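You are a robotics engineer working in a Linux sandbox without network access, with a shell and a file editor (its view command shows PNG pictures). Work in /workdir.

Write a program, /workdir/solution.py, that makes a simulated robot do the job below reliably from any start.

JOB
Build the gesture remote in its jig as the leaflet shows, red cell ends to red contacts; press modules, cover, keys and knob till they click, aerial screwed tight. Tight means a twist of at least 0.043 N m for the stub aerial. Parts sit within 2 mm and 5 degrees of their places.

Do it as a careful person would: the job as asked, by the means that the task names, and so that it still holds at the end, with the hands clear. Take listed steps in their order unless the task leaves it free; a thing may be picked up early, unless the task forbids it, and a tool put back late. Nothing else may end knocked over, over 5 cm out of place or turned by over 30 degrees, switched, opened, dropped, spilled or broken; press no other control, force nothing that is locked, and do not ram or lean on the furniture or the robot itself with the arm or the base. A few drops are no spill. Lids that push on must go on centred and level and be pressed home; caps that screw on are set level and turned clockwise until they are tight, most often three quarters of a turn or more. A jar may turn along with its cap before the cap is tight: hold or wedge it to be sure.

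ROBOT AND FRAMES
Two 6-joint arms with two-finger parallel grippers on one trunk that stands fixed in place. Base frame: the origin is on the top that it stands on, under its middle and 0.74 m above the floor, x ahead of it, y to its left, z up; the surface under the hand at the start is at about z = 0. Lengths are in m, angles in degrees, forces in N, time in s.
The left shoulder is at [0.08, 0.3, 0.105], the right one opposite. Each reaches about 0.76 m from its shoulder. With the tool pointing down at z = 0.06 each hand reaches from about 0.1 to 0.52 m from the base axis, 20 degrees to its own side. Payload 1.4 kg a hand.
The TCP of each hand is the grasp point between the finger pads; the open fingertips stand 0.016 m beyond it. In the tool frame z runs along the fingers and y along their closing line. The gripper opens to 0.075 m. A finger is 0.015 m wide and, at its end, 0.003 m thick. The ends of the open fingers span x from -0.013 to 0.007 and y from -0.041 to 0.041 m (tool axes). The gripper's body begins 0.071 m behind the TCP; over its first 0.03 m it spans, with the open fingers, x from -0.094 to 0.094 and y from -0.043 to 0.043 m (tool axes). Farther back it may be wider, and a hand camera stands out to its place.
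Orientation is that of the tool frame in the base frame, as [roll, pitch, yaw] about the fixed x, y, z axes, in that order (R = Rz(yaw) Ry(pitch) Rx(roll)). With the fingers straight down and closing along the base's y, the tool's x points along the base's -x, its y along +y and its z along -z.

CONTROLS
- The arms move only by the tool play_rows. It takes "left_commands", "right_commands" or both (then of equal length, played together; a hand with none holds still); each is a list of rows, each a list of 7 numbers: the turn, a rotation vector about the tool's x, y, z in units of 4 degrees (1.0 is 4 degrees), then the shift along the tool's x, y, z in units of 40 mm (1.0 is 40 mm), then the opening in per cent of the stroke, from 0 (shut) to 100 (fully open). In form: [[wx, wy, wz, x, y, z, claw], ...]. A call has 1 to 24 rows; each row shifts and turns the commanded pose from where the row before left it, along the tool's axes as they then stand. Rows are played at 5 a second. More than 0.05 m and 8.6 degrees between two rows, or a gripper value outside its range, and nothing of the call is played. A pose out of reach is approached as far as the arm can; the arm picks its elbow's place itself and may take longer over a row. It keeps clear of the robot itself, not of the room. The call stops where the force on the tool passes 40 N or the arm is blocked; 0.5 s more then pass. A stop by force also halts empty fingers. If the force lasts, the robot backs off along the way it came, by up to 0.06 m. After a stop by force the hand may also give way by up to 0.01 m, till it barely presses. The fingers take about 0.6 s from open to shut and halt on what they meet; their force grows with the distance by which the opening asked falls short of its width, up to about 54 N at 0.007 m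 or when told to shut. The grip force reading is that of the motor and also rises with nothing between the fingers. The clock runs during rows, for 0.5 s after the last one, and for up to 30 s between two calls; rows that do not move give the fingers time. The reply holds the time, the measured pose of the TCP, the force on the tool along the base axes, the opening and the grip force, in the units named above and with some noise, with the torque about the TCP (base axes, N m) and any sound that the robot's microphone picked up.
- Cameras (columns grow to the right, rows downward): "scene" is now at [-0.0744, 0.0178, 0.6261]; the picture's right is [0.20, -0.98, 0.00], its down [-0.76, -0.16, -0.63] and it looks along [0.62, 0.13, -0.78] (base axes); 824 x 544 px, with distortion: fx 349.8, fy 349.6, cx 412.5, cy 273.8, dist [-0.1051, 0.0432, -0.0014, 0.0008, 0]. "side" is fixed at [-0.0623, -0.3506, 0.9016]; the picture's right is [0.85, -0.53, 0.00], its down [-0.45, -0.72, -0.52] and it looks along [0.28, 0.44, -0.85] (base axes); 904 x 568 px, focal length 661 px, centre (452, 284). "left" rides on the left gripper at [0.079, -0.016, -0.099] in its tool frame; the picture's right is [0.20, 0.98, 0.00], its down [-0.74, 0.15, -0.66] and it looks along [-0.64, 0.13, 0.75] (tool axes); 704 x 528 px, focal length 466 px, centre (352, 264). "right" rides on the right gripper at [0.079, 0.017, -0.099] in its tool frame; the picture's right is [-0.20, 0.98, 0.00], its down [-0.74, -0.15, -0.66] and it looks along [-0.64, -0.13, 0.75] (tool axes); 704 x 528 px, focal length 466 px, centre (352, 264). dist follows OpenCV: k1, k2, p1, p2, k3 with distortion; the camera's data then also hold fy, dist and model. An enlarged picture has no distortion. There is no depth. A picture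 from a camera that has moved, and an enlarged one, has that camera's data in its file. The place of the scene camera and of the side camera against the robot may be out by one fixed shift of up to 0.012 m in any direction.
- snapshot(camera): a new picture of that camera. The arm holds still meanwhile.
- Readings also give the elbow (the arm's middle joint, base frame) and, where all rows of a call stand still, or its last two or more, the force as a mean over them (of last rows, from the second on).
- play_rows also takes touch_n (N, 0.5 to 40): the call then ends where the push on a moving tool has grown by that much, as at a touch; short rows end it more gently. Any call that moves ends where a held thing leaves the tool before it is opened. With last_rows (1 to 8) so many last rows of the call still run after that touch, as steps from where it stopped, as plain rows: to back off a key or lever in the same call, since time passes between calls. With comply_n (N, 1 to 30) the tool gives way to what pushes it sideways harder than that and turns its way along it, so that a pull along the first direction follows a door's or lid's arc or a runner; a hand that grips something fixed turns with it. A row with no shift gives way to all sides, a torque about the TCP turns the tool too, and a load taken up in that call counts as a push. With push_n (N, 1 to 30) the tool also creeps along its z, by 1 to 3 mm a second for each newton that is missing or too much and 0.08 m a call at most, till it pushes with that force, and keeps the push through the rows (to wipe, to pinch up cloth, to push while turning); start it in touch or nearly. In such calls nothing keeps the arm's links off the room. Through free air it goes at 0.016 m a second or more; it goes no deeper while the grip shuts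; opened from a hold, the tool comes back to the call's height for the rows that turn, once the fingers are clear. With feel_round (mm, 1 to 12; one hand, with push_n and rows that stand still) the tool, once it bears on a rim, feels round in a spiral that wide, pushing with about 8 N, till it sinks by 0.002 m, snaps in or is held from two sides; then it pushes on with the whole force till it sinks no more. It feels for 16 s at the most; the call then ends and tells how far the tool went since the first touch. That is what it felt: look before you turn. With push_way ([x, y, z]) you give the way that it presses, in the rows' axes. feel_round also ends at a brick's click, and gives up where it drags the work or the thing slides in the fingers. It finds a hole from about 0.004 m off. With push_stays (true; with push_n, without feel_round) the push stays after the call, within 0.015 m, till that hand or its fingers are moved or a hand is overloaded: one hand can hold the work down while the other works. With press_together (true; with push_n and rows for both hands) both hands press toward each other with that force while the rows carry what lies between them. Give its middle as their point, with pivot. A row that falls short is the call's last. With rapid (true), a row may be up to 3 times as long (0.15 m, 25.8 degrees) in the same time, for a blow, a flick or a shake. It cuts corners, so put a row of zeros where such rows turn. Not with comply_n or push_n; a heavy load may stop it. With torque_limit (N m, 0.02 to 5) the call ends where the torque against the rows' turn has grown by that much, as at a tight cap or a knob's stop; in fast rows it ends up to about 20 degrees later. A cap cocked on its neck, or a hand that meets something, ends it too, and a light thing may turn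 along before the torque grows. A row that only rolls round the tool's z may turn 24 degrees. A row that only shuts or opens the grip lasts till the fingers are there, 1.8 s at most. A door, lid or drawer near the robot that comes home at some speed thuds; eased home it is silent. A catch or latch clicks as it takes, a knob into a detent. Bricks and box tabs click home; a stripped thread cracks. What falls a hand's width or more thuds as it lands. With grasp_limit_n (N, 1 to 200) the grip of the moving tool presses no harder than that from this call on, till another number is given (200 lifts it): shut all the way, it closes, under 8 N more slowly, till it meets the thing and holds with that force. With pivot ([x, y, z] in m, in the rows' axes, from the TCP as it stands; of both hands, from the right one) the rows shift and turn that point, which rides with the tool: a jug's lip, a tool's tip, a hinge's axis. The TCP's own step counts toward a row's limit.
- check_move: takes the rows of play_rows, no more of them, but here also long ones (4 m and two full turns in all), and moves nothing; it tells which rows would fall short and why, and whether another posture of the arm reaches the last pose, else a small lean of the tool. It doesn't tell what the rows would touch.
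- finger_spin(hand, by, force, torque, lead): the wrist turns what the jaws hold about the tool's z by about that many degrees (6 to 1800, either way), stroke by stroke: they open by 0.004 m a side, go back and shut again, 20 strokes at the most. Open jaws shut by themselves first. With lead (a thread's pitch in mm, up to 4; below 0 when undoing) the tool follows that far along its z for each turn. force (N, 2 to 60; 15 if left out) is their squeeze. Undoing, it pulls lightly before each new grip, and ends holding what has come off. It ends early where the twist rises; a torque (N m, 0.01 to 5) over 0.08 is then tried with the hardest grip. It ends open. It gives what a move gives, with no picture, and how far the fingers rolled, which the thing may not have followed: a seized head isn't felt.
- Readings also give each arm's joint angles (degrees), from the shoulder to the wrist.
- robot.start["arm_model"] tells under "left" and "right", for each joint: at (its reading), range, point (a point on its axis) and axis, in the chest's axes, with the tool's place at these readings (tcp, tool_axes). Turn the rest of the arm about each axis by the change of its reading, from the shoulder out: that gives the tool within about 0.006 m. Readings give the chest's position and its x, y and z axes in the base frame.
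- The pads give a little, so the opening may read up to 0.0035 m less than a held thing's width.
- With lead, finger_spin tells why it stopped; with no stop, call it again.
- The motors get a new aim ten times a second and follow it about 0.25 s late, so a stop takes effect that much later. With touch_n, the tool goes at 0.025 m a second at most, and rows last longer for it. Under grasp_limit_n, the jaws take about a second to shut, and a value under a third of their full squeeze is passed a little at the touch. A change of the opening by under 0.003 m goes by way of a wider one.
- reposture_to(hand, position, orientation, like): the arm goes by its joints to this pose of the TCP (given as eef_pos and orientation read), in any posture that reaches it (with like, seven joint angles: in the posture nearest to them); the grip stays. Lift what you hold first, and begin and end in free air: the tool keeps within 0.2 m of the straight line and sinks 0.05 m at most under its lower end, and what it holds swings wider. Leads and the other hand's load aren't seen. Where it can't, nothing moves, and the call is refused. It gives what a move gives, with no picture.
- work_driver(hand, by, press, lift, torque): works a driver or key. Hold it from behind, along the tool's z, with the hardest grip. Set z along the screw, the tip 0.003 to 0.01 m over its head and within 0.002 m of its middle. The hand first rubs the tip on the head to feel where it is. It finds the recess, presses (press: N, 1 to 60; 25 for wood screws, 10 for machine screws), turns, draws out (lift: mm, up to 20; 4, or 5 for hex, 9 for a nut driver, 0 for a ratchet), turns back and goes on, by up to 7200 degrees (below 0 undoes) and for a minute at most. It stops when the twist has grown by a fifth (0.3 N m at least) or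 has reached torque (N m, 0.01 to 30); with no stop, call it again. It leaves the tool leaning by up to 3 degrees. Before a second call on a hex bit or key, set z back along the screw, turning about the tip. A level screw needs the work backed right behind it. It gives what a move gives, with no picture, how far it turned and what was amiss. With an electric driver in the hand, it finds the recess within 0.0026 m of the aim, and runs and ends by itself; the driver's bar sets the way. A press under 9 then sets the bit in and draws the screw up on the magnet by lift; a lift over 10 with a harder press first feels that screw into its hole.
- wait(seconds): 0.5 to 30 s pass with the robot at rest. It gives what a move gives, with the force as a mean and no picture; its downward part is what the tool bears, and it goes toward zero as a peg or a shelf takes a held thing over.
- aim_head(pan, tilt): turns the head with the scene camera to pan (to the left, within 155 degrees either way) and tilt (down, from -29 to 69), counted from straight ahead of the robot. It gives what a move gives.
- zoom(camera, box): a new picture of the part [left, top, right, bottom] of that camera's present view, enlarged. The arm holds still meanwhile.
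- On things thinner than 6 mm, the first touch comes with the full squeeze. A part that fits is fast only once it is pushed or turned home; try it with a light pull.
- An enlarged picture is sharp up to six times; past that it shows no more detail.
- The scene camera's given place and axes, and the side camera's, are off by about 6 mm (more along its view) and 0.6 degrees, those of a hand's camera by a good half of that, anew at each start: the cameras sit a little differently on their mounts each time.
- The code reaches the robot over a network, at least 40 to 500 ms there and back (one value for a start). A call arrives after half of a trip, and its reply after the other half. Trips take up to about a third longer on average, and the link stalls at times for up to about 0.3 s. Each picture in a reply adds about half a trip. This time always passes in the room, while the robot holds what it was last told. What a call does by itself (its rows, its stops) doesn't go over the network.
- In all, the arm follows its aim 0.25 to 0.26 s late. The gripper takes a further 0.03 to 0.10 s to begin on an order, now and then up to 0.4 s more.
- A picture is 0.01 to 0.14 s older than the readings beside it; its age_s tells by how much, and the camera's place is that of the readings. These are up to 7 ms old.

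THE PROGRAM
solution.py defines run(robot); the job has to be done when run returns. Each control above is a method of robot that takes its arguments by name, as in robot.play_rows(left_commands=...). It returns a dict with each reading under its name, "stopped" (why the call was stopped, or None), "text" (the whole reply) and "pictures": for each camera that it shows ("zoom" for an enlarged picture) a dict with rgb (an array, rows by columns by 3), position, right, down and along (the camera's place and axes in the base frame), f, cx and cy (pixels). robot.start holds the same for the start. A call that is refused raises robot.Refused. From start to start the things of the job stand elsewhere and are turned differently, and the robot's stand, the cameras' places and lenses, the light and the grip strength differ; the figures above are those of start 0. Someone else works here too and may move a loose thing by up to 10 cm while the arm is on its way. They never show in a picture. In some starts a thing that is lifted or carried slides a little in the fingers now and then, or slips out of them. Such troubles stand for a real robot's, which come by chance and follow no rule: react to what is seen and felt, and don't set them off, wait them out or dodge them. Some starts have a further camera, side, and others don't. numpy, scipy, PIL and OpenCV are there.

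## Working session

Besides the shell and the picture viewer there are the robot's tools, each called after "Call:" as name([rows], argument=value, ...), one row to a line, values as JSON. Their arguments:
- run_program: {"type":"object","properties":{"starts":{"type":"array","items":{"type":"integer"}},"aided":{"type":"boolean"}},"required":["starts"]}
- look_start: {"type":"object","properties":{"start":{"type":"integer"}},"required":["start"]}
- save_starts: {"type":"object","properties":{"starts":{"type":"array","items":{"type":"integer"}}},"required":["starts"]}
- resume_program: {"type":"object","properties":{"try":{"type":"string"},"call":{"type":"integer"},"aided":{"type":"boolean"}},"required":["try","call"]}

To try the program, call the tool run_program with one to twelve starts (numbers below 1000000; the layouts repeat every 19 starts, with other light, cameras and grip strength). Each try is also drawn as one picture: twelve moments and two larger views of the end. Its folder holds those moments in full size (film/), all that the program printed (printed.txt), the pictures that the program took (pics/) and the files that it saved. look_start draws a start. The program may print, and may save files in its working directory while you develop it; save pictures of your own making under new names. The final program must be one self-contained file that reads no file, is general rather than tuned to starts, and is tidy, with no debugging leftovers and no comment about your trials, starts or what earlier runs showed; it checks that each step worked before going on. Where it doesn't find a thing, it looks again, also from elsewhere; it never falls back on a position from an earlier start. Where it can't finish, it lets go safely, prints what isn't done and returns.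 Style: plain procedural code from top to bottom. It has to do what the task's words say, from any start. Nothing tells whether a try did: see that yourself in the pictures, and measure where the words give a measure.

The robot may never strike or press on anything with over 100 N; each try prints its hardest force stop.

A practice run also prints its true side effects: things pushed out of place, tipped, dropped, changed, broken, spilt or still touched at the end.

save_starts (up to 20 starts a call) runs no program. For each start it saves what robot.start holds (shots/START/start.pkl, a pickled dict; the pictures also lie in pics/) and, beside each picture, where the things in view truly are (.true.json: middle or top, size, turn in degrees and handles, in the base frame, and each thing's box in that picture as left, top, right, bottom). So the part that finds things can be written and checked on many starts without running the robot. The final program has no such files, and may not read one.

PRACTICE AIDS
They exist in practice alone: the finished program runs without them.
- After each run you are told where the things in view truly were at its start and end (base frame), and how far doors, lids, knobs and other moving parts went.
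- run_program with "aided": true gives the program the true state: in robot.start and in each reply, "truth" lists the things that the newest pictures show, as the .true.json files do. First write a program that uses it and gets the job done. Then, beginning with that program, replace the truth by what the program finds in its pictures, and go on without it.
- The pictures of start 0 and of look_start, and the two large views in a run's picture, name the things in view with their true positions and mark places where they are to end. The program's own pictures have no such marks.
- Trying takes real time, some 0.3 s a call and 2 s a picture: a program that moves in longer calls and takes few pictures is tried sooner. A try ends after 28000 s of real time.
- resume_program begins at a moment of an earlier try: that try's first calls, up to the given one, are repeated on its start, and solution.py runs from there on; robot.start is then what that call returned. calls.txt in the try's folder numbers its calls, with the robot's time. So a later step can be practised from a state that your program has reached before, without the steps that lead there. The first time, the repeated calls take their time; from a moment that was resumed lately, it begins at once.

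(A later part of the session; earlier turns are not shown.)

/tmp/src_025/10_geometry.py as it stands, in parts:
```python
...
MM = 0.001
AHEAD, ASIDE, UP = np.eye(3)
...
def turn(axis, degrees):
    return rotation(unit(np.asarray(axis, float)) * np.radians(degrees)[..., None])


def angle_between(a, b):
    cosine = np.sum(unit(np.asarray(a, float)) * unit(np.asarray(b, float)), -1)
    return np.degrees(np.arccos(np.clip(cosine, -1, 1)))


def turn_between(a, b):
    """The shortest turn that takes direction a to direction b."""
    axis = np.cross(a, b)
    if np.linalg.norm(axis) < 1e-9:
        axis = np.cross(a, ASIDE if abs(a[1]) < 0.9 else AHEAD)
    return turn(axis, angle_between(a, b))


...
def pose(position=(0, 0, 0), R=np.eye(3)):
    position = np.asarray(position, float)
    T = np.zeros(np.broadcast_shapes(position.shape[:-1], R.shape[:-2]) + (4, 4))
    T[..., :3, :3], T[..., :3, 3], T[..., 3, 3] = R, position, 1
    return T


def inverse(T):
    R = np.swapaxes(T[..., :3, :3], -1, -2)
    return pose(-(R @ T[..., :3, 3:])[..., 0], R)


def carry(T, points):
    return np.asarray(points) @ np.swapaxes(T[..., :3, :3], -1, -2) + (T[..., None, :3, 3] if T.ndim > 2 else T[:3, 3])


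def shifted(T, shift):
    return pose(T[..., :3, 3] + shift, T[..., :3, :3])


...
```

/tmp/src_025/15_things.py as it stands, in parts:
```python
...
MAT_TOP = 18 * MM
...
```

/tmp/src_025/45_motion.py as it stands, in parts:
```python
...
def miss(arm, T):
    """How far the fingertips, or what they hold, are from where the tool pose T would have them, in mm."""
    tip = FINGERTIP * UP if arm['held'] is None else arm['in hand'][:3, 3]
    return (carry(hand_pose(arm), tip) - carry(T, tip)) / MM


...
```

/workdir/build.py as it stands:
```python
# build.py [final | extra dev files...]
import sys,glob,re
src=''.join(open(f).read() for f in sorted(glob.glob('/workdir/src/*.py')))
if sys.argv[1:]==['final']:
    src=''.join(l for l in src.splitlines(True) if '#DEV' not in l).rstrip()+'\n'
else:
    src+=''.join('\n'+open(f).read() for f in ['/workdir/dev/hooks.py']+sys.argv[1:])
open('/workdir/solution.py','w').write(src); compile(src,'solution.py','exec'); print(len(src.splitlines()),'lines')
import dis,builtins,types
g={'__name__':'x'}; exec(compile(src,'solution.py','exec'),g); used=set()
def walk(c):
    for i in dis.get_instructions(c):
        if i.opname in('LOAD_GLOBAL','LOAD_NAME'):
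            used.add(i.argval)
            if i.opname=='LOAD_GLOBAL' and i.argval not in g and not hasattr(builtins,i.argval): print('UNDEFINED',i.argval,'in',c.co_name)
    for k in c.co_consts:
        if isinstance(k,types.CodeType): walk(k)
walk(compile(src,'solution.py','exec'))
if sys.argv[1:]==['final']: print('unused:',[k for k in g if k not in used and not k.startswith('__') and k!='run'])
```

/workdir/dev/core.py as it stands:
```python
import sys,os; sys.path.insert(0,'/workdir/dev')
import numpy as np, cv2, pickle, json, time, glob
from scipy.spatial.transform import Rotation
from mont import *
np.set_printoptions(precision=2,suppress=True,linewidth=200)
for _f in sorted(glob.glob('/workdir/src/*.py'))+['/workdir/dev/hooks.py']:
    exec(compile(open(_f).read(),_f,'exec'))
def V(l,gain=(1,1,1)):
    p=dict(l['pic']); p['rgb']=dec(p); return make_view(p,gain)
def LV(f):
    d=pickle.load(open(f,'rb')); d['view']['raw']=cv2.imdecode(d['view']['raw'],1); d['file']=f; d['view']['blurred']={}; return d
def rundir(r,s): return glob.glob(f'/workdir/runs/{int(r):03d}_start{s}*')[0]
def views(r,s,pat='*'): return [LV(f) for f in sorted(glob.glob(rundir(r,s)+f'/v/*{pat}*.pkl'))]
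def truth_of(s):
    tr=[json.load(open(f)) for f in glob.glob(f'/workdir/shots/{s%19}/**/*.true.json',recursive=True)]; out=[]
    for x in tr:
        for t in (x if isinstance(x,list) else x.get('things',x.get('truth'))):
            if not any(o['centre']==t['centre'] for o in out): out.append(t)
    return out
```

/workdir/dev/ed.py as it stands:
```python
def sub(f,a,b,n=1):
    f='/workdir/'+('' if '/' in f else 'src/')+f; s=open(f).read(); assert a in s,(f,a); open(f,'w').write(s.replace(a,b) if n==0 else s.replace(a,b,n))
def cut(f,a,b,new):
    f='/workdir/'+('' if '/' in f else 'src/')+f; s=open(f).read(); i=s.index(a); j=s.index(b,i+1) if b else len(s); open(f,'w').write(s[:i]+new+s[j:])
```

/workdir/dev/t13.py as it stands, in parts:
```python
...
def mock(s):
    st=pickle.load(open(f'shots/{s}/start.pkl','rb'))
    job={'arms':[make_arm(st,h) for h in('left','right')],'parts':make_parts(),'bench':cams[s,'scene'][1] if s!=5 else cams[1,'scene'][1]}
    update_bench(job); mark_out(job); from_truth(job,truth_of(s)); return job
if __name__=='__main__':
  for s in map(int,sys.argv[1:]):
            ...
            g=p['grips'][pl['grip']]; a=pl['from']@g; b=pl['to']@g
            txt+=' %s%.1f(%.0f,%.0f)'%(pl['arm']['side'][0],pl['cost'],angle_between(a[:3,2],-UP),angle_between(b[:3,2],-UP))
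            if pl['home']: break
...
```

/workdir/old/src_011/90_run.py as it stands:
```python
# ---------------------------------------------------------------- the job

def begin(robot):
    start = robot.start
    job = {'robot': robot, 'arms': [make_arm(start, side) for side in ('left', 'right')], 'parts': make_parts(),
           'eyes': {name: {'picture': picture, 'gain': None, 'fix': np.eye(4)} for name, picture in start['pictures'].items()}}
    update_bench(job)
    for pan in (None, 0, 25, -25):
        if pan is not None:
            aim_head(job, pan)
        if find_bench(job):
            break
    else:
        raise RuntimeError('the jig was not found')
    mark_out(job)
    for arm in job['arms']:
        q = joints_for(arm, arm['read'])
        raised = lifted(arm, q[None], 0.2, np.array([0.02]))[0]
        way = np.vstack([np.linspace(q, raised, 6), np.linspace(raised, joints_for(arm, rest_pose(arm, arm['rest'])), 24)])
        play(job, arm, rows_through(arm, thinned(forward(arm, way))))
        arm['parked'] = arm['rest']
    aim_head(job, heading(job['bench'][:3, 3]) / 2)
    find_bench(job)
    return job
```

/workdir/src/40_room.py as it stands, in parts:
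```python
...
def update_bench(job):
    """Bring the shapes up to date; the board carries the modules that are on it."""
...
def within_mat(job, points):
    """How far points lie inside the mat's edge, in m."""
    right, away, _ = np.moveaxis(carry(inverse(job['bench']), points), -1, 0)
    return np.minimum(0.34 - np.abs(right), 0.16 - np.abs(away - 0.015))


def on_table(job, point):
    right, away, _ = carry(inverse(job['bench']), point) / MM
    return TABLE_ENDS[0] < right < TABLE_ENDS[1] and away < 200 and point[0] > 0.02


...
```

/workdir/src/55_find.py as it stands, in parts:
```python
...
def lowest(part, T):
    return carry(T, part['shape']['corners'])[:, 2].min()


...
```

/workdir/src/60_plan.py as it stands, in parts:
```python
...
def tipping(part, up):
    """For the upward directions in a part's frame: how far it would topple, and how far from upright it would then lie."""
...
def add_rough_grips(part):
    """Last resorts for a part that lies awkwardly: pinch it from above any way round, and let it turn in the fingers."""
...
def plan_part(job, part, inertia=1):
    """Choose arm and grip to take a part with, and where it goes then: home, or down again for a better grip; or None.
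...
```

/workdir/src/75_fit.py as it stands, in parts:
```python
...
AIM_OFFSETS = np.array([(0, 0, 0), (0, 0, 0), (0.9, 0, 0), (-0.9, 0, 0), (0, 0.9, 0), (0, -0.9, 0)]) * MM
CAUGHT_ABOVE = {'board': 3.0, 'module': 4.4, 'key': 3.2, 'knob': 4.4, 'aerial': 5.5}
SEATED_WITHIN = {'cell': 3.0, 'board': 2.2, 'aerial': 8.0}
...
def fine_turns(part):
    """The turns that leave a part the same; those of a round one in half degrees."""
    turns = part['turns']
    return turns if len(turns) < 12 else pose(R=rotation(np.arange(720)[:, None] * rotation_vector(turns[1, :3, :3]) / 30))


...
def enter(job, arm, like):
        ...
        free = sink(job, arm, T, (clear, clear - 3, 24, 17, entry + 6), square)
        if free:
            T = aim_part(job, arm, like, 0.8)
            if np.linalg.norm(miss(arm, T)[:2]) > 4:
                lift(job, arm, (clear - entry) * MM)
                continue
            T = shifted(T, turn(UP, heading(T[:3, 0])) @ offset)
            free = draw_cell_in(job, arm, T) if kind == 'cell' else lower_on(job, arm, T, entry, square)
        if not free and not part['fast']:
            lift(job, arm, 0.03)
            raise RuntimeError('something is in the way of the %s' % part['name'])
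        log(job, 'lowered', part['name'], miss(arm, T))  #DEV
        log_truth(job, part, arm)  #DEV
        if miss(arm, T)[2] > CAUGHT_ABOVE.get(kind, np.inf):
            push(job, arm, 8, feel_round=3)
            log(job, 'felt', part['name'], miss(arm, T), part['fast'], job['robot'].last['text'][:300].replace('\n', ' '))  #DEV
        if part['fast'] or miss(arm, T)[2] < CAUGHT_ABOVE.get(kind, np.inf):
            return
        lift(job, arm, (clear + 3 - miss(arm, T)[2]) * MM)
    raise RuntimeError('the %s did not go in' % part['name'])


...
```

```bash
cd /workdir && cat > /tmp/e.py <<'EOF'
import sys; sys.path.insert(0,'/workdir/dev')
from ed import *
sub('75_fit.py',"        if not free and not part['fast']:\n","        if not free and miss(arm, T)[2] > entry + 6:\n")
sub('75_fit.py',"        if miss(arm, T)[2] > CAUGHT_ABOVE.get(kind, np.inf):\n","        if miss(arm, T)[2] > CAUGHT_ABOVE[kind] and kind != 'cell':\n")
sub('75_fit.py',"CAUGHT_ABOVE.get(kind, np.inf)","CAUGHT_ABOVE[kind]")
sub('75_fit.py',"CAUGHT_ABOVE = {'board': 3.0,","CAUGHT_ABOVE = {'cell': 5.0, 'board': 3.0, 'cover': 10.0,")
EOF
python /tmp/e.py && python build.py && cat > dev/t33.py <<'EOF'
# random poses of a part -> follow the planner to home
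from t13 import *
from multiprocessing import Pool
def drop(job,p,rng):
    while True:
        x=np.array([rng.uniform(0.14,0.52),rng.uniform(-0.42,0.42),0]); ins=within_mat(job,x)
        u=carry(inverse(job['bench']),x); r=p['shape']['radius']
        if abs(ins)<r or (abs(u[0])<0.095+r and abs(u[1])<0.062+r) or not on_table(job,x) or u[1]>0.17: continue
        R=turn(UP,rng.uniform(0,360))@turn_between(p['rests'][rng.integers(len(p['rests'])) if p['kind']!='aerial' else 1],UP)
        T=pose(x,R)@pose(-p['shape']['middle']); return shifted(T,UP*(MAT_TOP*(ins>0)-lowest(p,T)))
def one(a):
    s,name,seed=a; job=mock(s); rng=np.random.default_rng(seed)
    i=[p['name'] for p in job['parts']].index(name); p=job['parts'][i]
    for q in job['parts'][:i]: q['done']=True
    update_bench(job); p['T']=drop(job,p,rng); txt='%2d %s %s %d:'%(s,name[:6],np.round(carry(p['T'],p['shape']['middle'])[:2]/MM).astype(int),angle_between(p['T'][:3,2],UP))
    for k in range(6):
        pl=plan_part(job,p)
        if pl is None: add_rough_grips(p); pl=plan_part(job,p); txt+=' rough'
        if pl is None: return txt+' FAIL'
        g=p['grips'][pl['grip']]; a=pl['from']@g; b=pl['to']@g
        txt+=' %s%.1f(%.0f,%.0f)'%(pl['arm']['side'][0],pl['cost'],angle_between(a[:3,2],-UP)*np.sign(a[2,0]),angle_between(b[:3,2],-UP)*np.sign(b[2,0]))
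        if pl['home']: return txt
        T=pl['to']; top,tilt=tipping(p,T[2,:3]); txt+='>%d'%tilt
        rests=carry(pose(R=p['turns'][:,:3,:3]) if len(p['turns'])<12 else fine_turns(p),p['rests']).reshape(-1,3); r=rests[angle_between(rests,T[2,:3]).argmin()]
        z=lowest(p,T); z=MAT_TOP if z>.01 else 0
        T=pose(T[:3,3],turn_between(T[:3,:3]@r,UP)@T[:3,:3]); p['T']=shifted(T,UP*(z-lowest(p,T)))
    return txt+' LOOP'
if __name__=='__main__':
    n=int(sys.argv[2])
    with Pool(2) as P:
        for t in P.imap(one,[(k%19,sys.argv[1],k) for k in range(n)]): print(t)
EOF
time python dev/t33.py aerial 16
```

```text
2441 lines
 0 aerial [ 156 -406] 90: r18.3(9,10)>90 r10.2(41,-50)>0 l0.7(0,0)
 1 aerial [455 -76] 90: r18.3(-9,-10)>90 r18.1(-1,-0)>90 r18.1(-1,-0)>90 r18.1(-1,-0)>90 r18.1(-1,-0)>90 r18.1(-1,-0)>90 LOOP
 2 aerial [368 192] 90: l18.1(-1,-0)>90 r17.8(-1,-0)>90 r9.9(41,-50)>0 r0.5(-10,-10)
 3 aerial [ 419 -325] 90: r18.2(-9,-10)>90 r18.1(-1,-0)>90 r18.1(-1,-0)>90 r18.1(-1,-0)>90 r18.1(-1,-0)>90 r18.1(-1,-0)>90 LOOP
 4 aerial [ 445 -273] 90: r17.6(-1,-0)>90 r17.9(-1,-0)>90 r17.9(-1,-0)>90 r17.9(-1,-0)>90 r17.9(-1,-0)>90 r17.9(-1,-0)>90 LOOP
 5 aerial [446 259] 90: l17.4(1,-0)>90 l18.1(-1,-0)>90 r17.8(-1,-0)>90 r18.1(-1,-0)>90 r18.1(-1,-0)>90 r18.1(-1,-0)>90 LOOP
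 6 aerial [ 345 -132] 90: r18.1(-1,-0)>90 r18.1(-1,-0)>90 r18.1(-1,-0)>90 r18.1(-1,-0)>90 r18.1(-1,-0)>90 r18.1(-1,-0)>90 LOOP
 7 aerial [378 334] 90: l9.9(41,-50)>0 r0.8(-10,-10)
 8 aerial [264 409] 90: l18.1(-1,-0)>90 r17.8(-1,-0)>90 r9.9(41,-50)>0 r0.5(-10,-10)
 9 aerial [ 471 -179] 90: r18.3(-9,-10)>90 r17.9(-1,-0)>90 r17.9(-1,-0)>90 r17.9(-1,-0)>90 r17.9(-1,-0)>90 r17.9(-1,-0)>90 LOOP
10 aerial [ 455 -295] 90: r17.2(1,-0)>90 r17.9(-1,-0)>90 r17.9(-1,-0)>90 r17.9(-1,-0)>90 r17.9(-1,-0)>90 r17.9(-1,-0)>90 LOOP
11 aerial [ 369 -396] 90: r17.9(-1,-0)>90 r17.9(1,-0)>90 r9.9(41,-50)>0 r0.5(-0,0)
12 aerial [235 375] 90: l17.9(-1,-0)>90 r17.6(-1,-0)>90 r17.9(-1,-0)>90 r17.9(-1,-0)>90 r17.9(-1,-0)>90 r17.9(-1,-0)>90 LOOP
13 aerial [ 448 -200] 90: r18.4(-11,-10)>90 r17.9(-1,-0)>90 r17.9(-1,-0)>90 r17.9(-1,-0)>90 r17.9(-1,-0)>90 r17.9(-1,-0)>90 LOOP
14 aerial [ 456 -117] 90: r18.0(1,-0)>90 r17.9(-1,-0)>90 r17.9(-1,-0)>90 r17.9(-1,-0)>90 r17.9(-1,-0)>90 r17.9(-1,-0)>90 LOOP
15 aerial [403 265] 90: l18.2(-9,-10)>90 r17.8(-1,-0)>90 r9.9(41,-50)>0 r0.5(-10,-10)
real	0m15.058s
user	0m29.322s
sys	0m0.215s
```

```bash
cd /workdir && for p in "red key" "radio module" "screen module" buzzer knob cell; do python dev/t33.py "$p" 14 | grep -E '>|FAIL' | cut -c1-150; done
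```

```text
 1 red ke [334 378] 179: l22.5(40,-35)>89 l8.5(30,-45)>0 l0.0(0,0)
 2 red ke [ 239 -169] 89: r8.8(30,-45)>0 r0.3(0,0)
 3 red ke [ 173 -221] 179: r22.6(30,-50)>89 r9.9(-30,35)>0 l0.3(0,0)
 4 red ke [498  10] 179: l28.0(-20,-15)>179 l22.5(40,-35)>89 l8.6(40,-35)>0 r0.3(0,0)
 5 red ke [446 259] 89: l16.6(-0,-0)>89 l8.3(40,-35)>0 l0.0(0,0)
 6 red ke [ 345 -132] 89: r8.8(30,-45)>0 l0.3(0,0)
 7 red ke [378 334] 179: l22.2(40,-35)>89 l8.5(30,-45)>0 r0.3(0,0)
 8 red ke [264 409] 89: l9.8(-40,35)>0 r0.3(-0,0)
 9 red ke [ 471 -179] 179: r22.6(30,-50)>89 r9.6(-30,35)>0 r0.3(-0,0)
10 red ke [ 503 -246] 89: r8.8(30,-45)>0 r0.3(0,0)
11 red ke [189  -1] 179: l24.1(20,-50)>89 r9.0(-40,35)>0 r0.3(-0,0)
13 red ke [ 448 -200] 179: r22.6(30,-50)>89 r8.5(30,-45)>0 r0.3(0,0)
 0 radio  [ 156 -406] 101: r11.1(32,-50)>0 l0.8(-0,0)
 1 radio  [334 378] 77: l7.6(-38,30)>0 l0.8(-10,-10)
 2 radio  [ 239 -169] 60: r13.4(1,-45)>0 r0.8(-10,-10)
 3 radio  [ 173 -221] 101: l11.7(-42,40)>0 l1.0(-0,0)
 4 radio  [498  10] 101: r10.7(-42,40)>0 r0.5(-0,0)
 5 radio  [446 259] 101: l12.5(32,-50)>0 l0.5(-10,-10)
 6 radio  [ 345 -132] 101: r20.6(-52,35)>0 l1.1(-10,-10)
 7 radio  [378 334] 101: l9.8(42,-45)>0 l0.8(-10,-10)
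 8 radio  [264 409] 101: l13.3(-52,35)>0 l1.1(-10,-10)
 9 radio  [ 471 -179] 77: r33.0(-42,40)>179 r25.0(0,-0)>179 r25.0(-0,-0)>179 r25.0(0,-0)>179 r25.0(0,-0)>179 r25.0(0,-0)>179 LOOP
10 radio  [ 503 -246] 101: r31.2(-38,-35)>101 r17.1(-2,30)>60 r6.4(-21,30)>0 r0.8(-0,0)
11 radio  [189  -1] 77: l9.2(28,-35)>0 r0.8(0,0)
12 radio  [235 375] 179: l23.9(20,-50)>101 l16.2(12,-25)>60 l6.5(-31,20)>0 r0.8(0,0)
 0 screen [ 156 -406] 109: r16.2(30,-35)>39 l3.2(-39,0)
 1 screen [258 -64] 179: l22.9(40,-30)>109 l11.4(50,-45)>0 l0.3(0,0)
 3 screen [444  69] 179: l26.2(20,15)>179 l24.0(20,-50)>109 l16.2(30,-35)>39 l2.4(29,-10)
 4 screen [ 445 -273] 179: r24.7(0,-0)>179 r24.3(20,-50)>109 r16.0(-30,35)>39 r2.3(19,-20)
 5 screen [446 259] 109: l16.3(20,-45)>39 l2.1(29,-10)
 6 screen [ 345 -132] 109: r25.5(-40,20)>39 l3.2(-39,0)
 7 screen [378 334] 99: l9.2(40,-50)>0 l0.5(0,0)
 8 screen [264 409] 109: l17.1(-40,20)>39 l4.7(9,-30)
 9 screen [ 471 -179] 45: r7.7(-14,-50)>0 r0.8(-0,0)
12 screen [235 375] 179: l24.7(20,-50)>109 r16.3(30,-35)>39 r5.6(1,30)>0 r0.9(0,0)
13 screen [ 448 -200] 45: r7.7(-6,30)>0 r1.0(0,0)
 0 buzzer [ 382 -193] 0: r12.8(-0,-0)>0 l0.3(-0,0)
 1 buzzer [334 378] 179: l22.8(40,-45)>79 l7.4(30,-35)>0 l0.2(0,0)
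 2 buzzer [ 239 -169] 79: l8.5(-40,30)>0 l0.3(-0,0)
 3 buzzer [ 173 -221] 179: r23.4(30,-50)>79 r7.9(-30,35)>0 l0.3(-0,0)
 4 buzzer [498  10] 179: r26.3(20,15)>179 r22.8(40,-45)>79 r7.9(-30,35)>0 l0.3(-0,0)
 5 buzzer [446 259] 79: l15.8(-0,-0)>79 l7.2(40,-35)>0 l0.2(-0,0)
 6 buzzer [ 345 -132] 79: r16.7(30,-35)>0 l0.3(0,0)
 7 buzzer [378 334] 179: l22.5(40,-45)>79 l7.9(-30,35)>0 l0.3(-0,0)
 8 buzzer [264 409] 79: l7.9(-30,35)>0 l0.3(-0,0)
 9 buzzer [ 471 -179] 179: r25.1(-10,-5)>179 r23.4(30,-50)>79 r7.9(-30,35)>0 r0.3(-0,0)
10 buzzer [ 503 -246] 79: r16.7(30,-35)>0 l0.8(0,0)
11 buzzer [189  -1] 179: l25.1(-0,-0)>179 r22.8(40,-45)>79 r7.7(30,-35)>0 r0.3(0,0)
13 buzzer [ 448 -200] 179: r33.6(-0,-0)>179 r22.8(40,-45)>79 r7.9(-30,35)>0 l0.3(-0,0)
 0 knob [ 156 -406] 89: r13.1(-25,40)>0 l0.3(0,0)
 1 knob [334 378] 179: l22.1(40,-35)>89 l8.3(-40,35)>0 l0.0(-0,0)
 2 knob [ 239 -169] 89: l8.6(-40,35)>0 l0.0(-0,0)
 3 knob [ 173 -221] 179: r22.2(30,-45)>89 l8.6(-40,35)>0 l0.3(-0,0)
 4 knob [498  10] 179: l22.3(-40,40)>89 l8.4(40,-40)>0 l0.0(-0,0)
 5 knob [446 259] 89: l17.4(-0,-0)>89 l8.4(30,-50)>0 l0.0(0,0)
 6 knob [ 345 -132] 89: r8.7(30,-50)>0 l0.3(0,0)
 7 knob [378 334] 179: l21.8(40,-35)>89 l8.3(-40,35)>0 l0.0(-0,0)
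 8 knob [264 409] 89: l8.6(-40,35)>0 l0.0(-0,0)
 9 knob [ 471 -179] 179: r22.2(30,-50)>89 r9.0(-30,40)>0 r0.3(-0,0)
10 knob [ 503 -246] 89: r8.7(30,-50)>0 l0.3(0,0)
11 knob [189  -1] 179: r23.1(-30,40)>89 r9.3(-30,40)>0 r0.3(-0,0)
13 knob [ 448 -200] 179: r22.2(30,-45)>89 r14.6(-25,40)>0 r0.3(0,0)
 0 cell [ 156 -406] 89: r9.4(40,-40)>0 l1.8(10,5)
 2 cell [ 239 -169] 89: r9.5(40,-40)>0 l1.6(0,-5)
 3 cell [444  69] 0: l5.2(10,10)>0 l1.8(10,5)
 4 cell [498  10] 89: r10.4(-40,35)>0 r2.4(-10,-5)
 5 cell [446 259] 89: l9.2(40,-40)>0 l1.6(0,-5)
 6 cell [ 345 -132] 89: l10.0(30,-45)>0 l1.9(0,-5)
 7 cell [378 334] 89: l9.2(40,-40)>0 l1.9(-0,-5)
 8 cell [264 409] 89: l9.5(40,-40)>0 l1.6(0,-5)
 9 cell [ 471 -179] 89: r9.5(-40,35)>0 r1.8(10,5)
11 cell [ 369 -396] 89: r9.4(40,-40)>0 r1.8(10,5)
13 cell [ 448 -200] 89: r10.8(-40,40)>0 r2.7(-10,-5)
```

```bash
cd /workdir; ls; wc -l src/*; du -sh runs | tail -1; df -h . | tail -1; nproc
```

```text
build.py
dev
lg
old
pics
runs
shots
solution.py
src
start0
    13 src/00_head.py
   168 src/10_geometry.py
    83 src/15_things.py
    94 src/17_parts.py
   119 src/20_arm.py
    50 src/25_colours.py
   216 src/30_edges.py
   178 src/40_room.py
   191 src/45_motion.py
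   207 src/50_views.py
   335 src/55_find.py
   192 src/60_plan.py
   155 src/70_skills.py
   253 src/75_fit.py
   110 src/90_run.py
  2364 total
1.8G	runs
/dev/vda        252G  3.5G   78G   5% /
2
```

```bash
cd /workdir; cat src/60_plan.py
```

```text
# ---------------------------------------------------------------- choosing grips

PICK_GAP, RELEASE_GAP, CELL_DROP = 2.5 * MM, 2.0 * MM, 5 * MM
CELL_DIP, ROUGH, STROKE = 5, 12, 80


def goal_of(job, part):
    return job['bench'] @ part['place']


def release_pose(job, part):
    """Where a part is let go: in its place; but a cell a little higher and flat end down, as its cradle has no room for fingers."""
    return goal_of(job, part) @ (pose(CELL_DROP * UP, turn(ASIDE, -CELL_DIP)) if part['kind'] == 'cell' else np.eye(4))


def in_remote(job, part):
    """Whether a loose part lies in or on the remote."""
    return part['T'] is not None and np.all(np.abs(carry(inverse(job['bench']) @ part['T'], part['shape']['middle'])[:2]) < [0.09, 0.058])


def levelled(part, T):
    """The same pose of a round part, turned about its axis so that its y lies level."""
    if len(part['turns']) < 12:
        return T
    axis = unit(rotation_vector(part['turns'][1, :3, :3]))
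    trials = T @ pose(R=turn(axis, np.arange(360.0)))
    return trials[trials[:, 2, 2 if part['kind'] == 'cell' else 0].argmax()] if abs(T[2, :3] @ axis) < 0.9 else T


def screwing_strain(arm, T, stud):
    """The strain of a clockwise stroke about the stud that begins at the tool poses T."""
    swings = pose(stud) @ pose(R=turn(UP, -np.linspace(-6, STROKE, 4))) @ pose(-stud)
    return strain(arm, swings[:, None] @ T, 0.012).max(0)


def grip_costs(job, part, T, fitting, inertia=1):
    """For each arm and each grip: the least cost of taking it with the part at T, and the pose of the part that it goes with.

    The greater the inertia, the more it counts that a hand is already there.
    """
    charts = surroundings(job, carry(T, part['shape']['middle']), part)
    alike = T @ part['turns']
    tools = alike[:, None] @ part['grips']
    usable = ((angle_between(tools[..., :3, 2], -UP) < (32 if fitting else 52)) & (np.abs(tools[..., 2, 1]) < 0.55)
              & (part['fitting'] | (not fitting)))
    costs = np.full((2,) + usable.shape, np.inf)
    screwing = fitting and part['kind'] == 'aerial'
    costs[:, usable] = [(screwing_strain(arm, tools[usable], T[:3, 3]) if screwing else strain(arm, tools[usable]))
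                        + 6 * tools[usable][:, 2, 1] ** 2 for arm in job['arms']]
    usable = np.isfinite(costs).any(0)
    costs[:, usable] += crowding(charts, tools[usable], np.broadcast_to(part['widths'], usable.shape)[usable],
                                 RELEASE_GAP if fitting else PICK_GAP)
    if not fitting:
        for arm, cost in zip(job['arms'], costs):
            mm, degrees = apart(tools[usable], hand_pose(arm))
            cost[usable] += inertia * (np.minimum(degrees / 60, 0.5) + 0.3 * (mm > 120))
        for tried in part['shunned']:
            mm, degrees = apart(tools[usable], tried)
            costs[:, usable] += 2.5 * np.exp(-(mm / 10) ** 2 - (degrees / 25) ** 2)
    return costs.min(1), alike[costs.argmin(1)]


def fittings(job, part):
    if 'fittings' not in part:
        part['fittings'] = grip_costs(job, part, release_pose(job, part), True)
    return part['fittings']


def free_spots(job, part, arms):
    """Places on the mat or the table with room to put a part down, handy for the arms; and the headings that fit there."""
    shape, centre = part['shape'], np.array([0.3, 0.0])
    chart = widened(height_map(fixed_things(job) + loose_things(job, part), centre, 0.55, 0.004), 0.008)
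    spots = np.stack(np.meshgrid(np.arange(0.12, 0.5, 0.015), np.arange(-0.4, 0.41, 0.015), [0.0]), -1).reshape(-1, 3)
    inside = within_mat(job, spots) / MM
    spots[:, 2] = np.where(inside > 0, MAT_TOP, 0.0)
    reach = sum(((np.linalg.norm(spots - arm['foot'], axis=1) - 0.3) / 0.08) ** 2 for arm in arms) + 1.0 * (inside < 0)
    spots, reach = spots[np.abs(inside) > 28], reach[np.abs(inside) > 28]
    found = []
    for margin in (0.03, 0.018, 0.008):
        if shape['radius'] < 0.05:
            half = np.array([1, 1]) * (shape['radius'] + margin)
        else:
            half = shape['high'][:2] + margin / 3
        footprint = np.stack(np.meshgrid(*[np.linspace(-h, h, int(h / 0.006) + 2) for h in half], [0.0]), -1).reshape(-1, 3)
        footprint = footprint[np.linalg.norm(footprint, axis=1) <= (half[0] if shape['radius'] < 0.05 else 1)]
        footprints = carry(turns_about(UP, 24 if shape['radius'] >= 0.05 else 1), footprint)
        for index in np.argsort(reach)[:500]:
            if all(np.linalg.norm(spots[index] - other[0]) > 0.035 for other in found):
                fits = (heights_at(chart, footprints + spots[index]) < spots[index, 2] + 0.5 * MM).all(1)
                if fits.any():
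                    found.append((spots[index], np.resize(fits, 24), (0.03 - margin) * 60))
                    if len(found) % 3 == 0:
                        break
    return found


def tipping(part, up):
    """For the upward directions in a part's frame: how far it would topple, and how far from upright it would then lie."""
    rests = carry(part['turns'], part['rests'])
    if len(part['turns']) > 12:
        axis = unit(rotation_vector(part['turns'][1, :3, :3]))
        off = np.abs(angle_between(up, axis)[..., None] - angle_between(part['rests'], axis))
    else:
        off = angle_between(up[..., None, None, :], rests).min(-2)
    return off.min(-1), angle_between(part['rests'], UP)[off.argmin(-1)]


def put_downs(part, picks):
    """The best ways to set a part down level with the fingers, as near upright as can be: cost, grip, pitch, height, tilt."""
    grip, pitch = [a.ravel() for a in np.meshgrid(np.flatnonzero(np.isfinite(picks)), np.arange(-50, 51, 5.0))]
    tools = tool_pose(np.zeros(3), 0, pitch)
    parts = tools @ inverse(part['grips'][grip])
    topple, tilt = tipping(part, parts[:, 2, :3])
    keep = topple <= {'key': 26, 'knob': 31, 'module': 22, 'cell': 26}.get(part['kind'], 2)
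    if part['kind'] == 'module':
        on_long_side = (np.abs(parts[:, 2, 0]) < 0.3) & (-0.38 < parts[:, 2, 2]) & (parts[:, 2, 2] < 0.71)
        keep &= on_long_side | (tilt < 1) | (tilt > 179) | (part['costs'][grip] >= ROUGH)
    grip, pitch, tools, parts, topple, tilt = [a[keep] for a in (grip, pitch, tools, parts, topple, tilt)]
    resting = -carry(parts, part['shape']['corners'])[..., 2].min(1)
    height = np.maximum(resting, 1.5 * MM - carry(tools, HAND[:, :3])[..., 2].min(1))
    cost = (picks[grip] + part['costs'][grip] + (topple / 14) ** 2 + (height - resting) / MM + (pitch / 35) ** 2
            + np.where(tilt > 1, 6 + tilt / 12, 0))
    cost[height - resting > (3.5 if part['kind'] != 'aerial' else 0.5) * MM] = np.inf
    chosen, kinds = [], set()
    for i in np.argsort(cost):
        kind = (pitch[i] // 10, tilt[i], tuple(np.round(part['grips'][grip[i], :3, 1])))
        if np.isfinite(cost[i]) and kind not in kinds and len(chosen) < 10:
            kinds.add(kind)
            chosen.append((cost[i] - (pitch[i] / 35) ** 2, grip[i], pitch[i], height[i], tilt[i]))
    return chosen


def onward_cost(job, part, T, places):
    """The cost of fitting a part from each of the upright poses, leaving aside what lies near it."""
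    best = np.full(len(T), np.inf)
    for arm, costs in zip(job['arms'], places + part['costs']):
        grips = [g for g in np.argsort(costs)[:12] if np.isfinite(costs[g])]
        if grips:
            tools = (T[:, None] @ part['turns'][::max(1, len(part['turns']) // 4)])[:, :, None] @ part['grips'][grips]
            best = np.minimum(best, (strain(arm, tools) + costs[grips]).min((1, 2)))
    return best


def add_rough_grips(part):
    """Last resorts for a part that lies awkwardly: pinch it from above any way round, and let it turn in the fingers."""
    corners, grips = carry(part['T'], part['shape']['corners']) / MM, []
    narrowest = np.ptp(corners @ turn(UP, np.arange(180.0)), axis=1)[:, 1].argmin()
    for off in range(-75, 91, 15):
        R = turn(UP, narrowest + off)
        low, high = (corners @ R).min(0), (corners @ R).max(0)
        length, width, _ = high - low
        if width < 62:
            slides = np.outer([0, -0.17, 0.17] + [-0.35, 0.35] * (off == 0), length * R[:, 0])
            grips += grips_across(R @ (low + high) / 2, R[:, 1], width, (1, 3), slides, range(-30, 31, 15), ROUGH + width / 3, False)
    for key, column in zip(('grips', 'widths', 'costs', 'fitting'), zip(*grips)):
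        part[key] = np.concatenate([part[key], inverse(part['T']) @ column if key == 'grips' else column])
    del part['fittings']


def plan_part(job, part, inertia=1):
    """Choose arm and grip to take a part with, and where it goes then: home, or down again for a better grip; or None.

    A part that went amiss in the open remote is rather laid aside, so that what lies under it can be checked.
    """
    (places, goals), (picks, poses) = fittings(job, part), grip_costs(job, part, levelled(part, part['T']), False, inertia)
    costs = picks + 1.5 * places + part['costs'] + 12 * (in_remote(job, part) and len(lying_free(job)) > 0)
    a, g = np.unravel_index(costs.argmin(), costs.shape)
    best = {'cost': costs[a, g], 'arm': job['arms'][a], 'grip': g, 'from': poses[a, g], 'to': goals[a, g], 'home': True}
    fitter = job['arms'][places.min(1).argmin()]
    for a, arm in enumerate(job['arms']):
        if best['cost'] < picks[a].min() + 1.5 * places.min() + 3:
            continue
        ways = put_downs(part, picks[a])
        for spot, fits, squeeze in free_spots(job, part, [arm, fitter]) if ways else []:
            charts = surroundings(job, spot, part)
            for cost, g, pitch, height, tilt in ways:
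                tools = tool_pose(spot + height * UP, np.arange(0, 360, 15.0), pitch)
                tools[:, :2, 3] += spot[:2] - carry(tools @ inverse(part['grips'][g]), part['shape']['middle'][None])[:, 0, :2]
                laid = tools @ inverse(part['grips'][g])
                costs = cost + 3 + squeeze + strain(arm, tools) + crowding(charts, tools, np.full(24, part['widths'][g]), PICK_GAP)
                costs[~fits[np.round(heading(laid[:, :3, 0]) / 15).astype(int) % 24]] = np.inf
                if costs.min() > best['cost']:
                    continue
                if tilt < 1:
                    righted = pose(laid[:, :3, 3], np.array([turn_between(T[:3, 2], UP) @ T[:3, :3] for T in laid]))
                    costs += onward_cost(job, part, righted, 1.5 * places)
                else:
                    costs += 1.5 * places.min() + 3 * (tools[:, :3, 0] @ unit(spot - arm['foot'])) ** 2
                if costs.min() < best['cost']:
                    best = {'cost': costs.min(), 'arm': arm, 'grip': g, 'from': poses[a, g], 'to': laid[costs.argmin()],
                            'home': False}
    return best if np.isfinite(best['cost']) else None
```

```bash
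cd /workdir; cat src/70_skills.py src/90_run.py
```

```text
# ---------------------------------------------------------------- taking, carrying and setting down

GRIP_FORCE = 40


def look_at(job, arm, part):
    """Measure a loose part from the hand; that it lies on mat or table also tells the hand's height. False if it is not there."""
    shape = part['shape']
    before = part['T']  #DEV
    middle, big = carry(part['T'], shape['middle']), shape['radius'] > 0.05
    view = take_view(job, arm['side']) if big else take_view(job, arm['side'], middle, 0.06 + shape['radius'])
    set_exposure(job, view)
    locate_hand(job, arm, view, [2.0, 2.0, 0.2], 0.1)
    if big:
        found = max((refine(job, view, part, part['T'], tilt, (0, -3, 3)) for tilt in (1.5, 5)), key=lambda one: one['share'])
        found = found if found['share'] > 0.25 and found['fill'] > 0.3 else None
    else:
        found = search(job, view, part, project(view, middle), 0.022) or by_outline(job, view, part)
    log_view(job, 'look ' + part['name'], view, [(shape, found['T'])] if found else [], name=part['name'], before=before)  #DEV
    log(job, 'look', part['name'], found and (found['share'], found['fill']), found and (carry(found['T'], shape['middle']) - middle) / MM, found and angle_between(found['T'][:3, 2], UP), found and lowest(part, found['T']) / MM)  #DEV
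    part['T'] = found['T'] if found else None
    if found:
        shift = way_to_ground(view, part, part['T'])
        part['T'], arm['fix'] = shifted(part['T'], shift), shifted(arm['fix'], 0.7 * shift)
    return found is not None


def widest_gap(job, part, T, width, gaps):
    """The first of the gaps, in mm beside a part, that leaves the fingers clear of other things; else the last."""
    charts = surroundings(job, T[:3, 3], part)
    return MM * next((gap for gap in gaps if crowding(charts, T[None], np.array([width]), gap * MM)[0] < 1), gaps[-1])


def let_go(job, arm, gap, rise=0.03):
    set_opening(arm, arm['held width'] + 2 * gap)
    arm['held'] = None
    play(job, arm, [], 2)
    lift(job, arm, rise)


def look_again(job, part, swivel):
    """Measure a part that seems beyond any grip from near by."""
    middle = carry(part['T'], part['shape']['middle'])
    arm = min(job['arms'], key=lambda arm: abs(np.linalg.norm(middle - arm['foot']) - 0.35))
    take_turn(job, arm)
    set_opening(arm, 0.05)
    travel(job, arm, viewpoint(job, arm, middle, swivel))
    if not look_at(job, arm, part):
        raise RuntimeError('the %s is not where it was' % part['name'])


def hover(job, part):
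    """Plan a grip unlike those tried before, and bring the hand over the part till what it sees no longer changes the plan."""
    looked = None
    part['shunned'] += part.pop('aimed at', [])
    for count in range(6):
        plan = plan_part(job, part, 10 if count > 2 else 1)
        if plan is None:
            log(job, 'plan', part['name'], 'none', carry(part['T'], part['shape']['middle']) / MM, angle_between(part['T'][:3, 2], UP))  #DEV
            if count == 0:
                look_again(job, part, 50 * (part['tries'] % 3 - 1))
            add_rough_grips(part)
            plan = plan_part(job, part)
        if plan is None:
            raise RuntimeError('no way to grip the %s' % part['name'])
        arm, target = plan['arm'], plan['from'] @ part['grips'][plan['grip']]
        rise = max(0.03, carry(part['T'], part['shape']['corners'])[:, 2].max() + 0.015 - (target[2, 3] - FINGERTIP))
        mm, degrees = apart(hand_pose(arm), above(arm, target, rise))
        log(job, 'plan', part['name'], arm['side'], plan['cost'], plan['home'], 'tilt', angle_between(target[:3, 2], -UP), mm, degrees, 'rough' * int(part['costs'][plan['grip']] >= ROUGH), '' if plan['home'] else ('to', carry(plan['to'], part['shape']['middle']) / MM, angle_between(plan['to'][:3, 2], UP)))  #DEV
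        part['aimed at'] = [target]
        if looked is arm and mm < 20 and degrees < 25:
            return plan, target, rise
        take_turn(job, arm)
        set_opening(arm, part['widths'][plan['grip']] + 0.012)
        travel(job, arm, above(arm, target, rise))
        if not look_at(job, arm, part):
            raise RuntimeError('the %s is not where it was' % part['name'])
        looked = arm
    raise RuntimeError('found no steady way to grip the %s' % part['name'])


def pick_up(job, part):
    """Take a part, and give the plan for it."""
    plan, target, rise = hover(job, part)
    arm, width = plan['arm'], part['widths'][plan['grip']]
    gap = widest_gap(job, part, target, width, (5, 3.5, 2.5))
    set_opening(arm, width + 2 * gap)
    settle(job, arm, above(arm, target, rise), 2.0, 1)
    if sink(job, arm, target, (rise / MM - 8, 14, 9, 4, 0), 0.8) and 1.5 < miss(arm, target)[2] < 2.6:
        sink(job, arm, target, [0], 0.8)
    if np.linalg.norm(miss(arm, target)) > 3.5:
        lift(job, arm, 0.03)
        raise RuntimeError('the fingers did not get round the %s' % part['name'])
    arm['claw'], arm['held width'] = 0.0, width
    play(job, arm, [], 3, grasp_limit_n=GRIP_FORCE)
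    log(job, 'grip', width / MM, arm['opening'] / MM, miss(arm, target), 'gap', gap / MM)  #DEV
    if part['costs'][plan['grip']] >= ROUGH:
        arm['held width'] = np.clip(arm['opening'], part['widths'].min(), width)
    if not -4 * MM < arm['opening'] - arm['held width'] < 2.5 * MM:
        arm['held width'] = max(width, arm['opening'])
        let_go(job, arm, gap)
        raise RuntimeError('the fingers missed the %s' % part['name'])
    off = carry(inverse(hand_pose(arm)), target[:3, 3]) * [1, 0, 1]
    arm['held'], arm['in hand'], arm['taken at'] = part, pose(off) @ inverse(part['grips'][plan['grip']]), hand_pose(arm)
    arm['taken level'], part['T'] = lowest(part, part['T']), None
    lift(job, arm, 0.03)
    return plan


def look_in_hand(job, arm, mm=2.0):
    """Measure how the held part lies in the fingers; where it may have slid, search more widely.

    The distance of a small part shows only roughly in its size, so what the grip told of it still counts.
    """
    part = arm['held']
    shape, big = part['shape'], part['shape']['radius'] > 0.05
    middle = carry(hand_pose(arm) @ arm['in hand'], shape['middle'])
    view = take_view(job, arm['side'], None if big else middle, 0.028 + 1.6 * shape['radius'])
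    hand, others, size, fits = hand_pose(arm), bench_things(job), view['f'] / 0.14 * MM, []
    pads, axes = carry(hand, 0.012 * UP), np.kron(np.eye(2), hand[:3, :3])
    for slide, pitch in [(mm, 0)] + [(4.0, pitch) for pitch in (0, -12, 12, -25, 25, -40, 40)]:
        if not fits or fits[0][1] < 0.45:
            guess = nudged(hand @ arm['in hand'], np.r_[0, 0, 0, hand[:3, 1] * np.radians(pitch / (1 + 2 * big))], pads)
            weights = weights_from(axes @ spread([slide, 0.8, slide], [1.5, 2 * slide, 1.5]) @ axes.T, pads - guess[:3, 3])
            T = coarse_align(view, shape, guess, others, int(2.5 * slide * size))
            fits.append(fit_edges([view], shape, T, others, guess, weights, [max(2, int(r * size)) for r in (1.8, 1.0, 0.5, 0.4)]))
    T, share, _ = max(fits, key=lambda fit: fit[1] * edge_length(view, shape, fit[0], others) * (1 if fit is fits[0] else 0.85))
    log(job, 'in hand', part['name'], share, difference(inverse(hand) @ T, arm['in hand']) * DEV_UNITS, 'w', arm['opening'] / MM, np.array([100 * fit[1] for fit in fits[:8 * (len(fits) > 1)]]))  #DEV
    log_view(job, 'hand ' + part['name'], view, [(shape, T)] + view['in front'])  #DEV
    if share > 0.22:
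        moved, sight = carry(T, shape['middle']) - carry(hand @ arm['in hand'], shape['middle']), unit(middle - view['T'][:3, 3])
        doubt = 0.5 * (not big and np.linalg.norm(np.cross(moved, sight)) < 2.5 * MM)
        arm['in hand'] = inverse(hand) @ shifted(T, -doubt * (moved @ sight) * sight)


def set_down(job, arm, T, level):
    """Set the held part down with the tool at about T, on a surface at that level."""
    part = arm['held']
    travel(job, arm, above(arm, T, 0.03))
    look_in_hand(job, arm)
    T = shifted(T, UP * (level - lowest(part, T @ arm['in hand'])))
    if sink(job, arm, T, (20, 13, 6), 1.0):
        glide(job, arm, T, touch_n=6)
    part['T'] = hand_pose(arm) @ arm['in hand']
    let_go(job, arm, widest_gap(job, part, hand_pose(arm), arm['held width'], (6, 4, 2.5)))
    look_at(job, arm, part)


def put_back(job):
    """Set whatever a hand still holds down where it was taken from."""
    for arm in job['arms']:
        if arm['held'] is not None:
            set_down(job, arm, arm['taken at'], arm['taken level'])


# ---------------------------------------------------------------- the job

MOST_TRIES = 12


def make_job(robot):
    start, parts = robot.start, make_parts()
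    job = {'robot': robot, 'arms': [make_arm(start, side) for side in ('left', 'right')], 'parts': parts, 'at work': parts[0],
           'stirred': False,
           'eyes': {name: {'picture': picture, 'gain': None, 'fix': np.eye(4)} for name, picture in start['pictures'].items()}}
    update_bench(job)
    return job


def get_ready(job):
    """Find the jig, swing the arms aside, find the parts and calibrate the arms."""
    for pan in (None, 0, 25, -25):
        if pan is not None:
            aim_head(job, pan)
        if find_bench(job):
            break
    else:
        raise RuntimeError('the jig was not found')
    mark_out(job)
    for arm in job['arms']:
        q = joints_for(arm, arm['read'])
        raised = lifted(arm, q[None], 0.2, np.array([0.02]))[0]
        way = np.vstack([np.linspace(q, raised, 6), np.linspace(raised, joints_for(arm, rest_pose(arm, arm['rest'])), 24)])
        play(job, arm, rows_through(arm, thinned(forward(arm, way))))
        arm['parked'] = arm['rest']
    aim_head(job, heading(job['bench'][:3, 3]) / 2)
    find_bench(job)
    survey(job, job['parts'])
    for arm in job['arms']:
        calibrate_arm(job, arm)
    checkpoint(job, 'calibrated')  #DEV


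def handle(job, part):
    """Take a part once: to its place, or to where it can be gripped better."""
    put_back(job)
    job['at work'] = part
    if part['T'] is None:
        seek(job, part)
    if look_over(job, part):
        return
    job['stirred'] |= bool(in_remote(job, part))
    plan = pick_up(job, part)
    tool = plan['to'] @ part['grips'][plan['grip']]
    if plan['home']:
        stirred, job['stirred'] = job['stirred'], True
        fit_part(job, plan['arm'], tool)
        job['stirred'] = stirred or not part['done']
    else:
        set_down(job, plan['arm'], tool, lowest(part, plan['to']))


def next_part(job):
    """The part to work on, in the leaflet's order, or None. After a mishap in the remote, what lies free in it is checked again."""
    left = [part for part in job['parts'] if not part['done']]
    if job['stirred'] and not any(in_remote(job, part) or part is arm['held'] for part in left for arm in job['arms']):
        job['stirred'] = False
        for part in lying_free(job):
            part['done'], part['T'] = False, goal_of(job, part)
        update_bench(job)
        return next_part(job)
    return min((part for part in left if part['kind'] == left[0]['kind']), default=None,
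               key=lambda part: (part['tries'] // 3, not in_remote(job, part)))


def build(job):
    """Work through the leaflet's steps; one that cannot be finished ends the work."""
    while part := next_part(job):
        if part['tries'] >= MOST_TRIES:
            raise RuntimeError('gave up on the %s' % part['name'])
        part['tries'] += 1
        try:
            handle(job, part)
        except (RuntimeError, ValueError, job['robot'].Refused) as trouble:
            print('Trying again: %s.' % trouble)
            log_trouble(job, trouble)  #DEV
        checkpoint(job, 'after ' + part['name'])  #DEV


def clear_away(job):
    """Leave both hands empty and clear of the work."""
    for _ in range(3):
        try:
            put_back(job)
            for arm in job['arms']:
                if 'rest' in arm:
                    park(job, arm)
            return
        except (RuntimeError, ValueError, job['robot'].Refused) as trouble:
            print('While clearing away: %s.' % trouble)


def run(robot):
    robot = Counting(robot)  #DEV
    job = make_job(robot)
    try:
        get_ready(job)
        build(job)
    except (RuntimeError, ValueError, robot.Refused) as trouble:
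        print('Stopped: %s.' % trouble)
        log_trouble(job, trouble)  #DEV
    clear_away(job)
    left = [part['name'] for part in job['parts'] if not part['done']]
    print('Not fitted: %s.' % ', '.join(left) if left else 'The remote is built.')
    log_end(job)  #DEV
```

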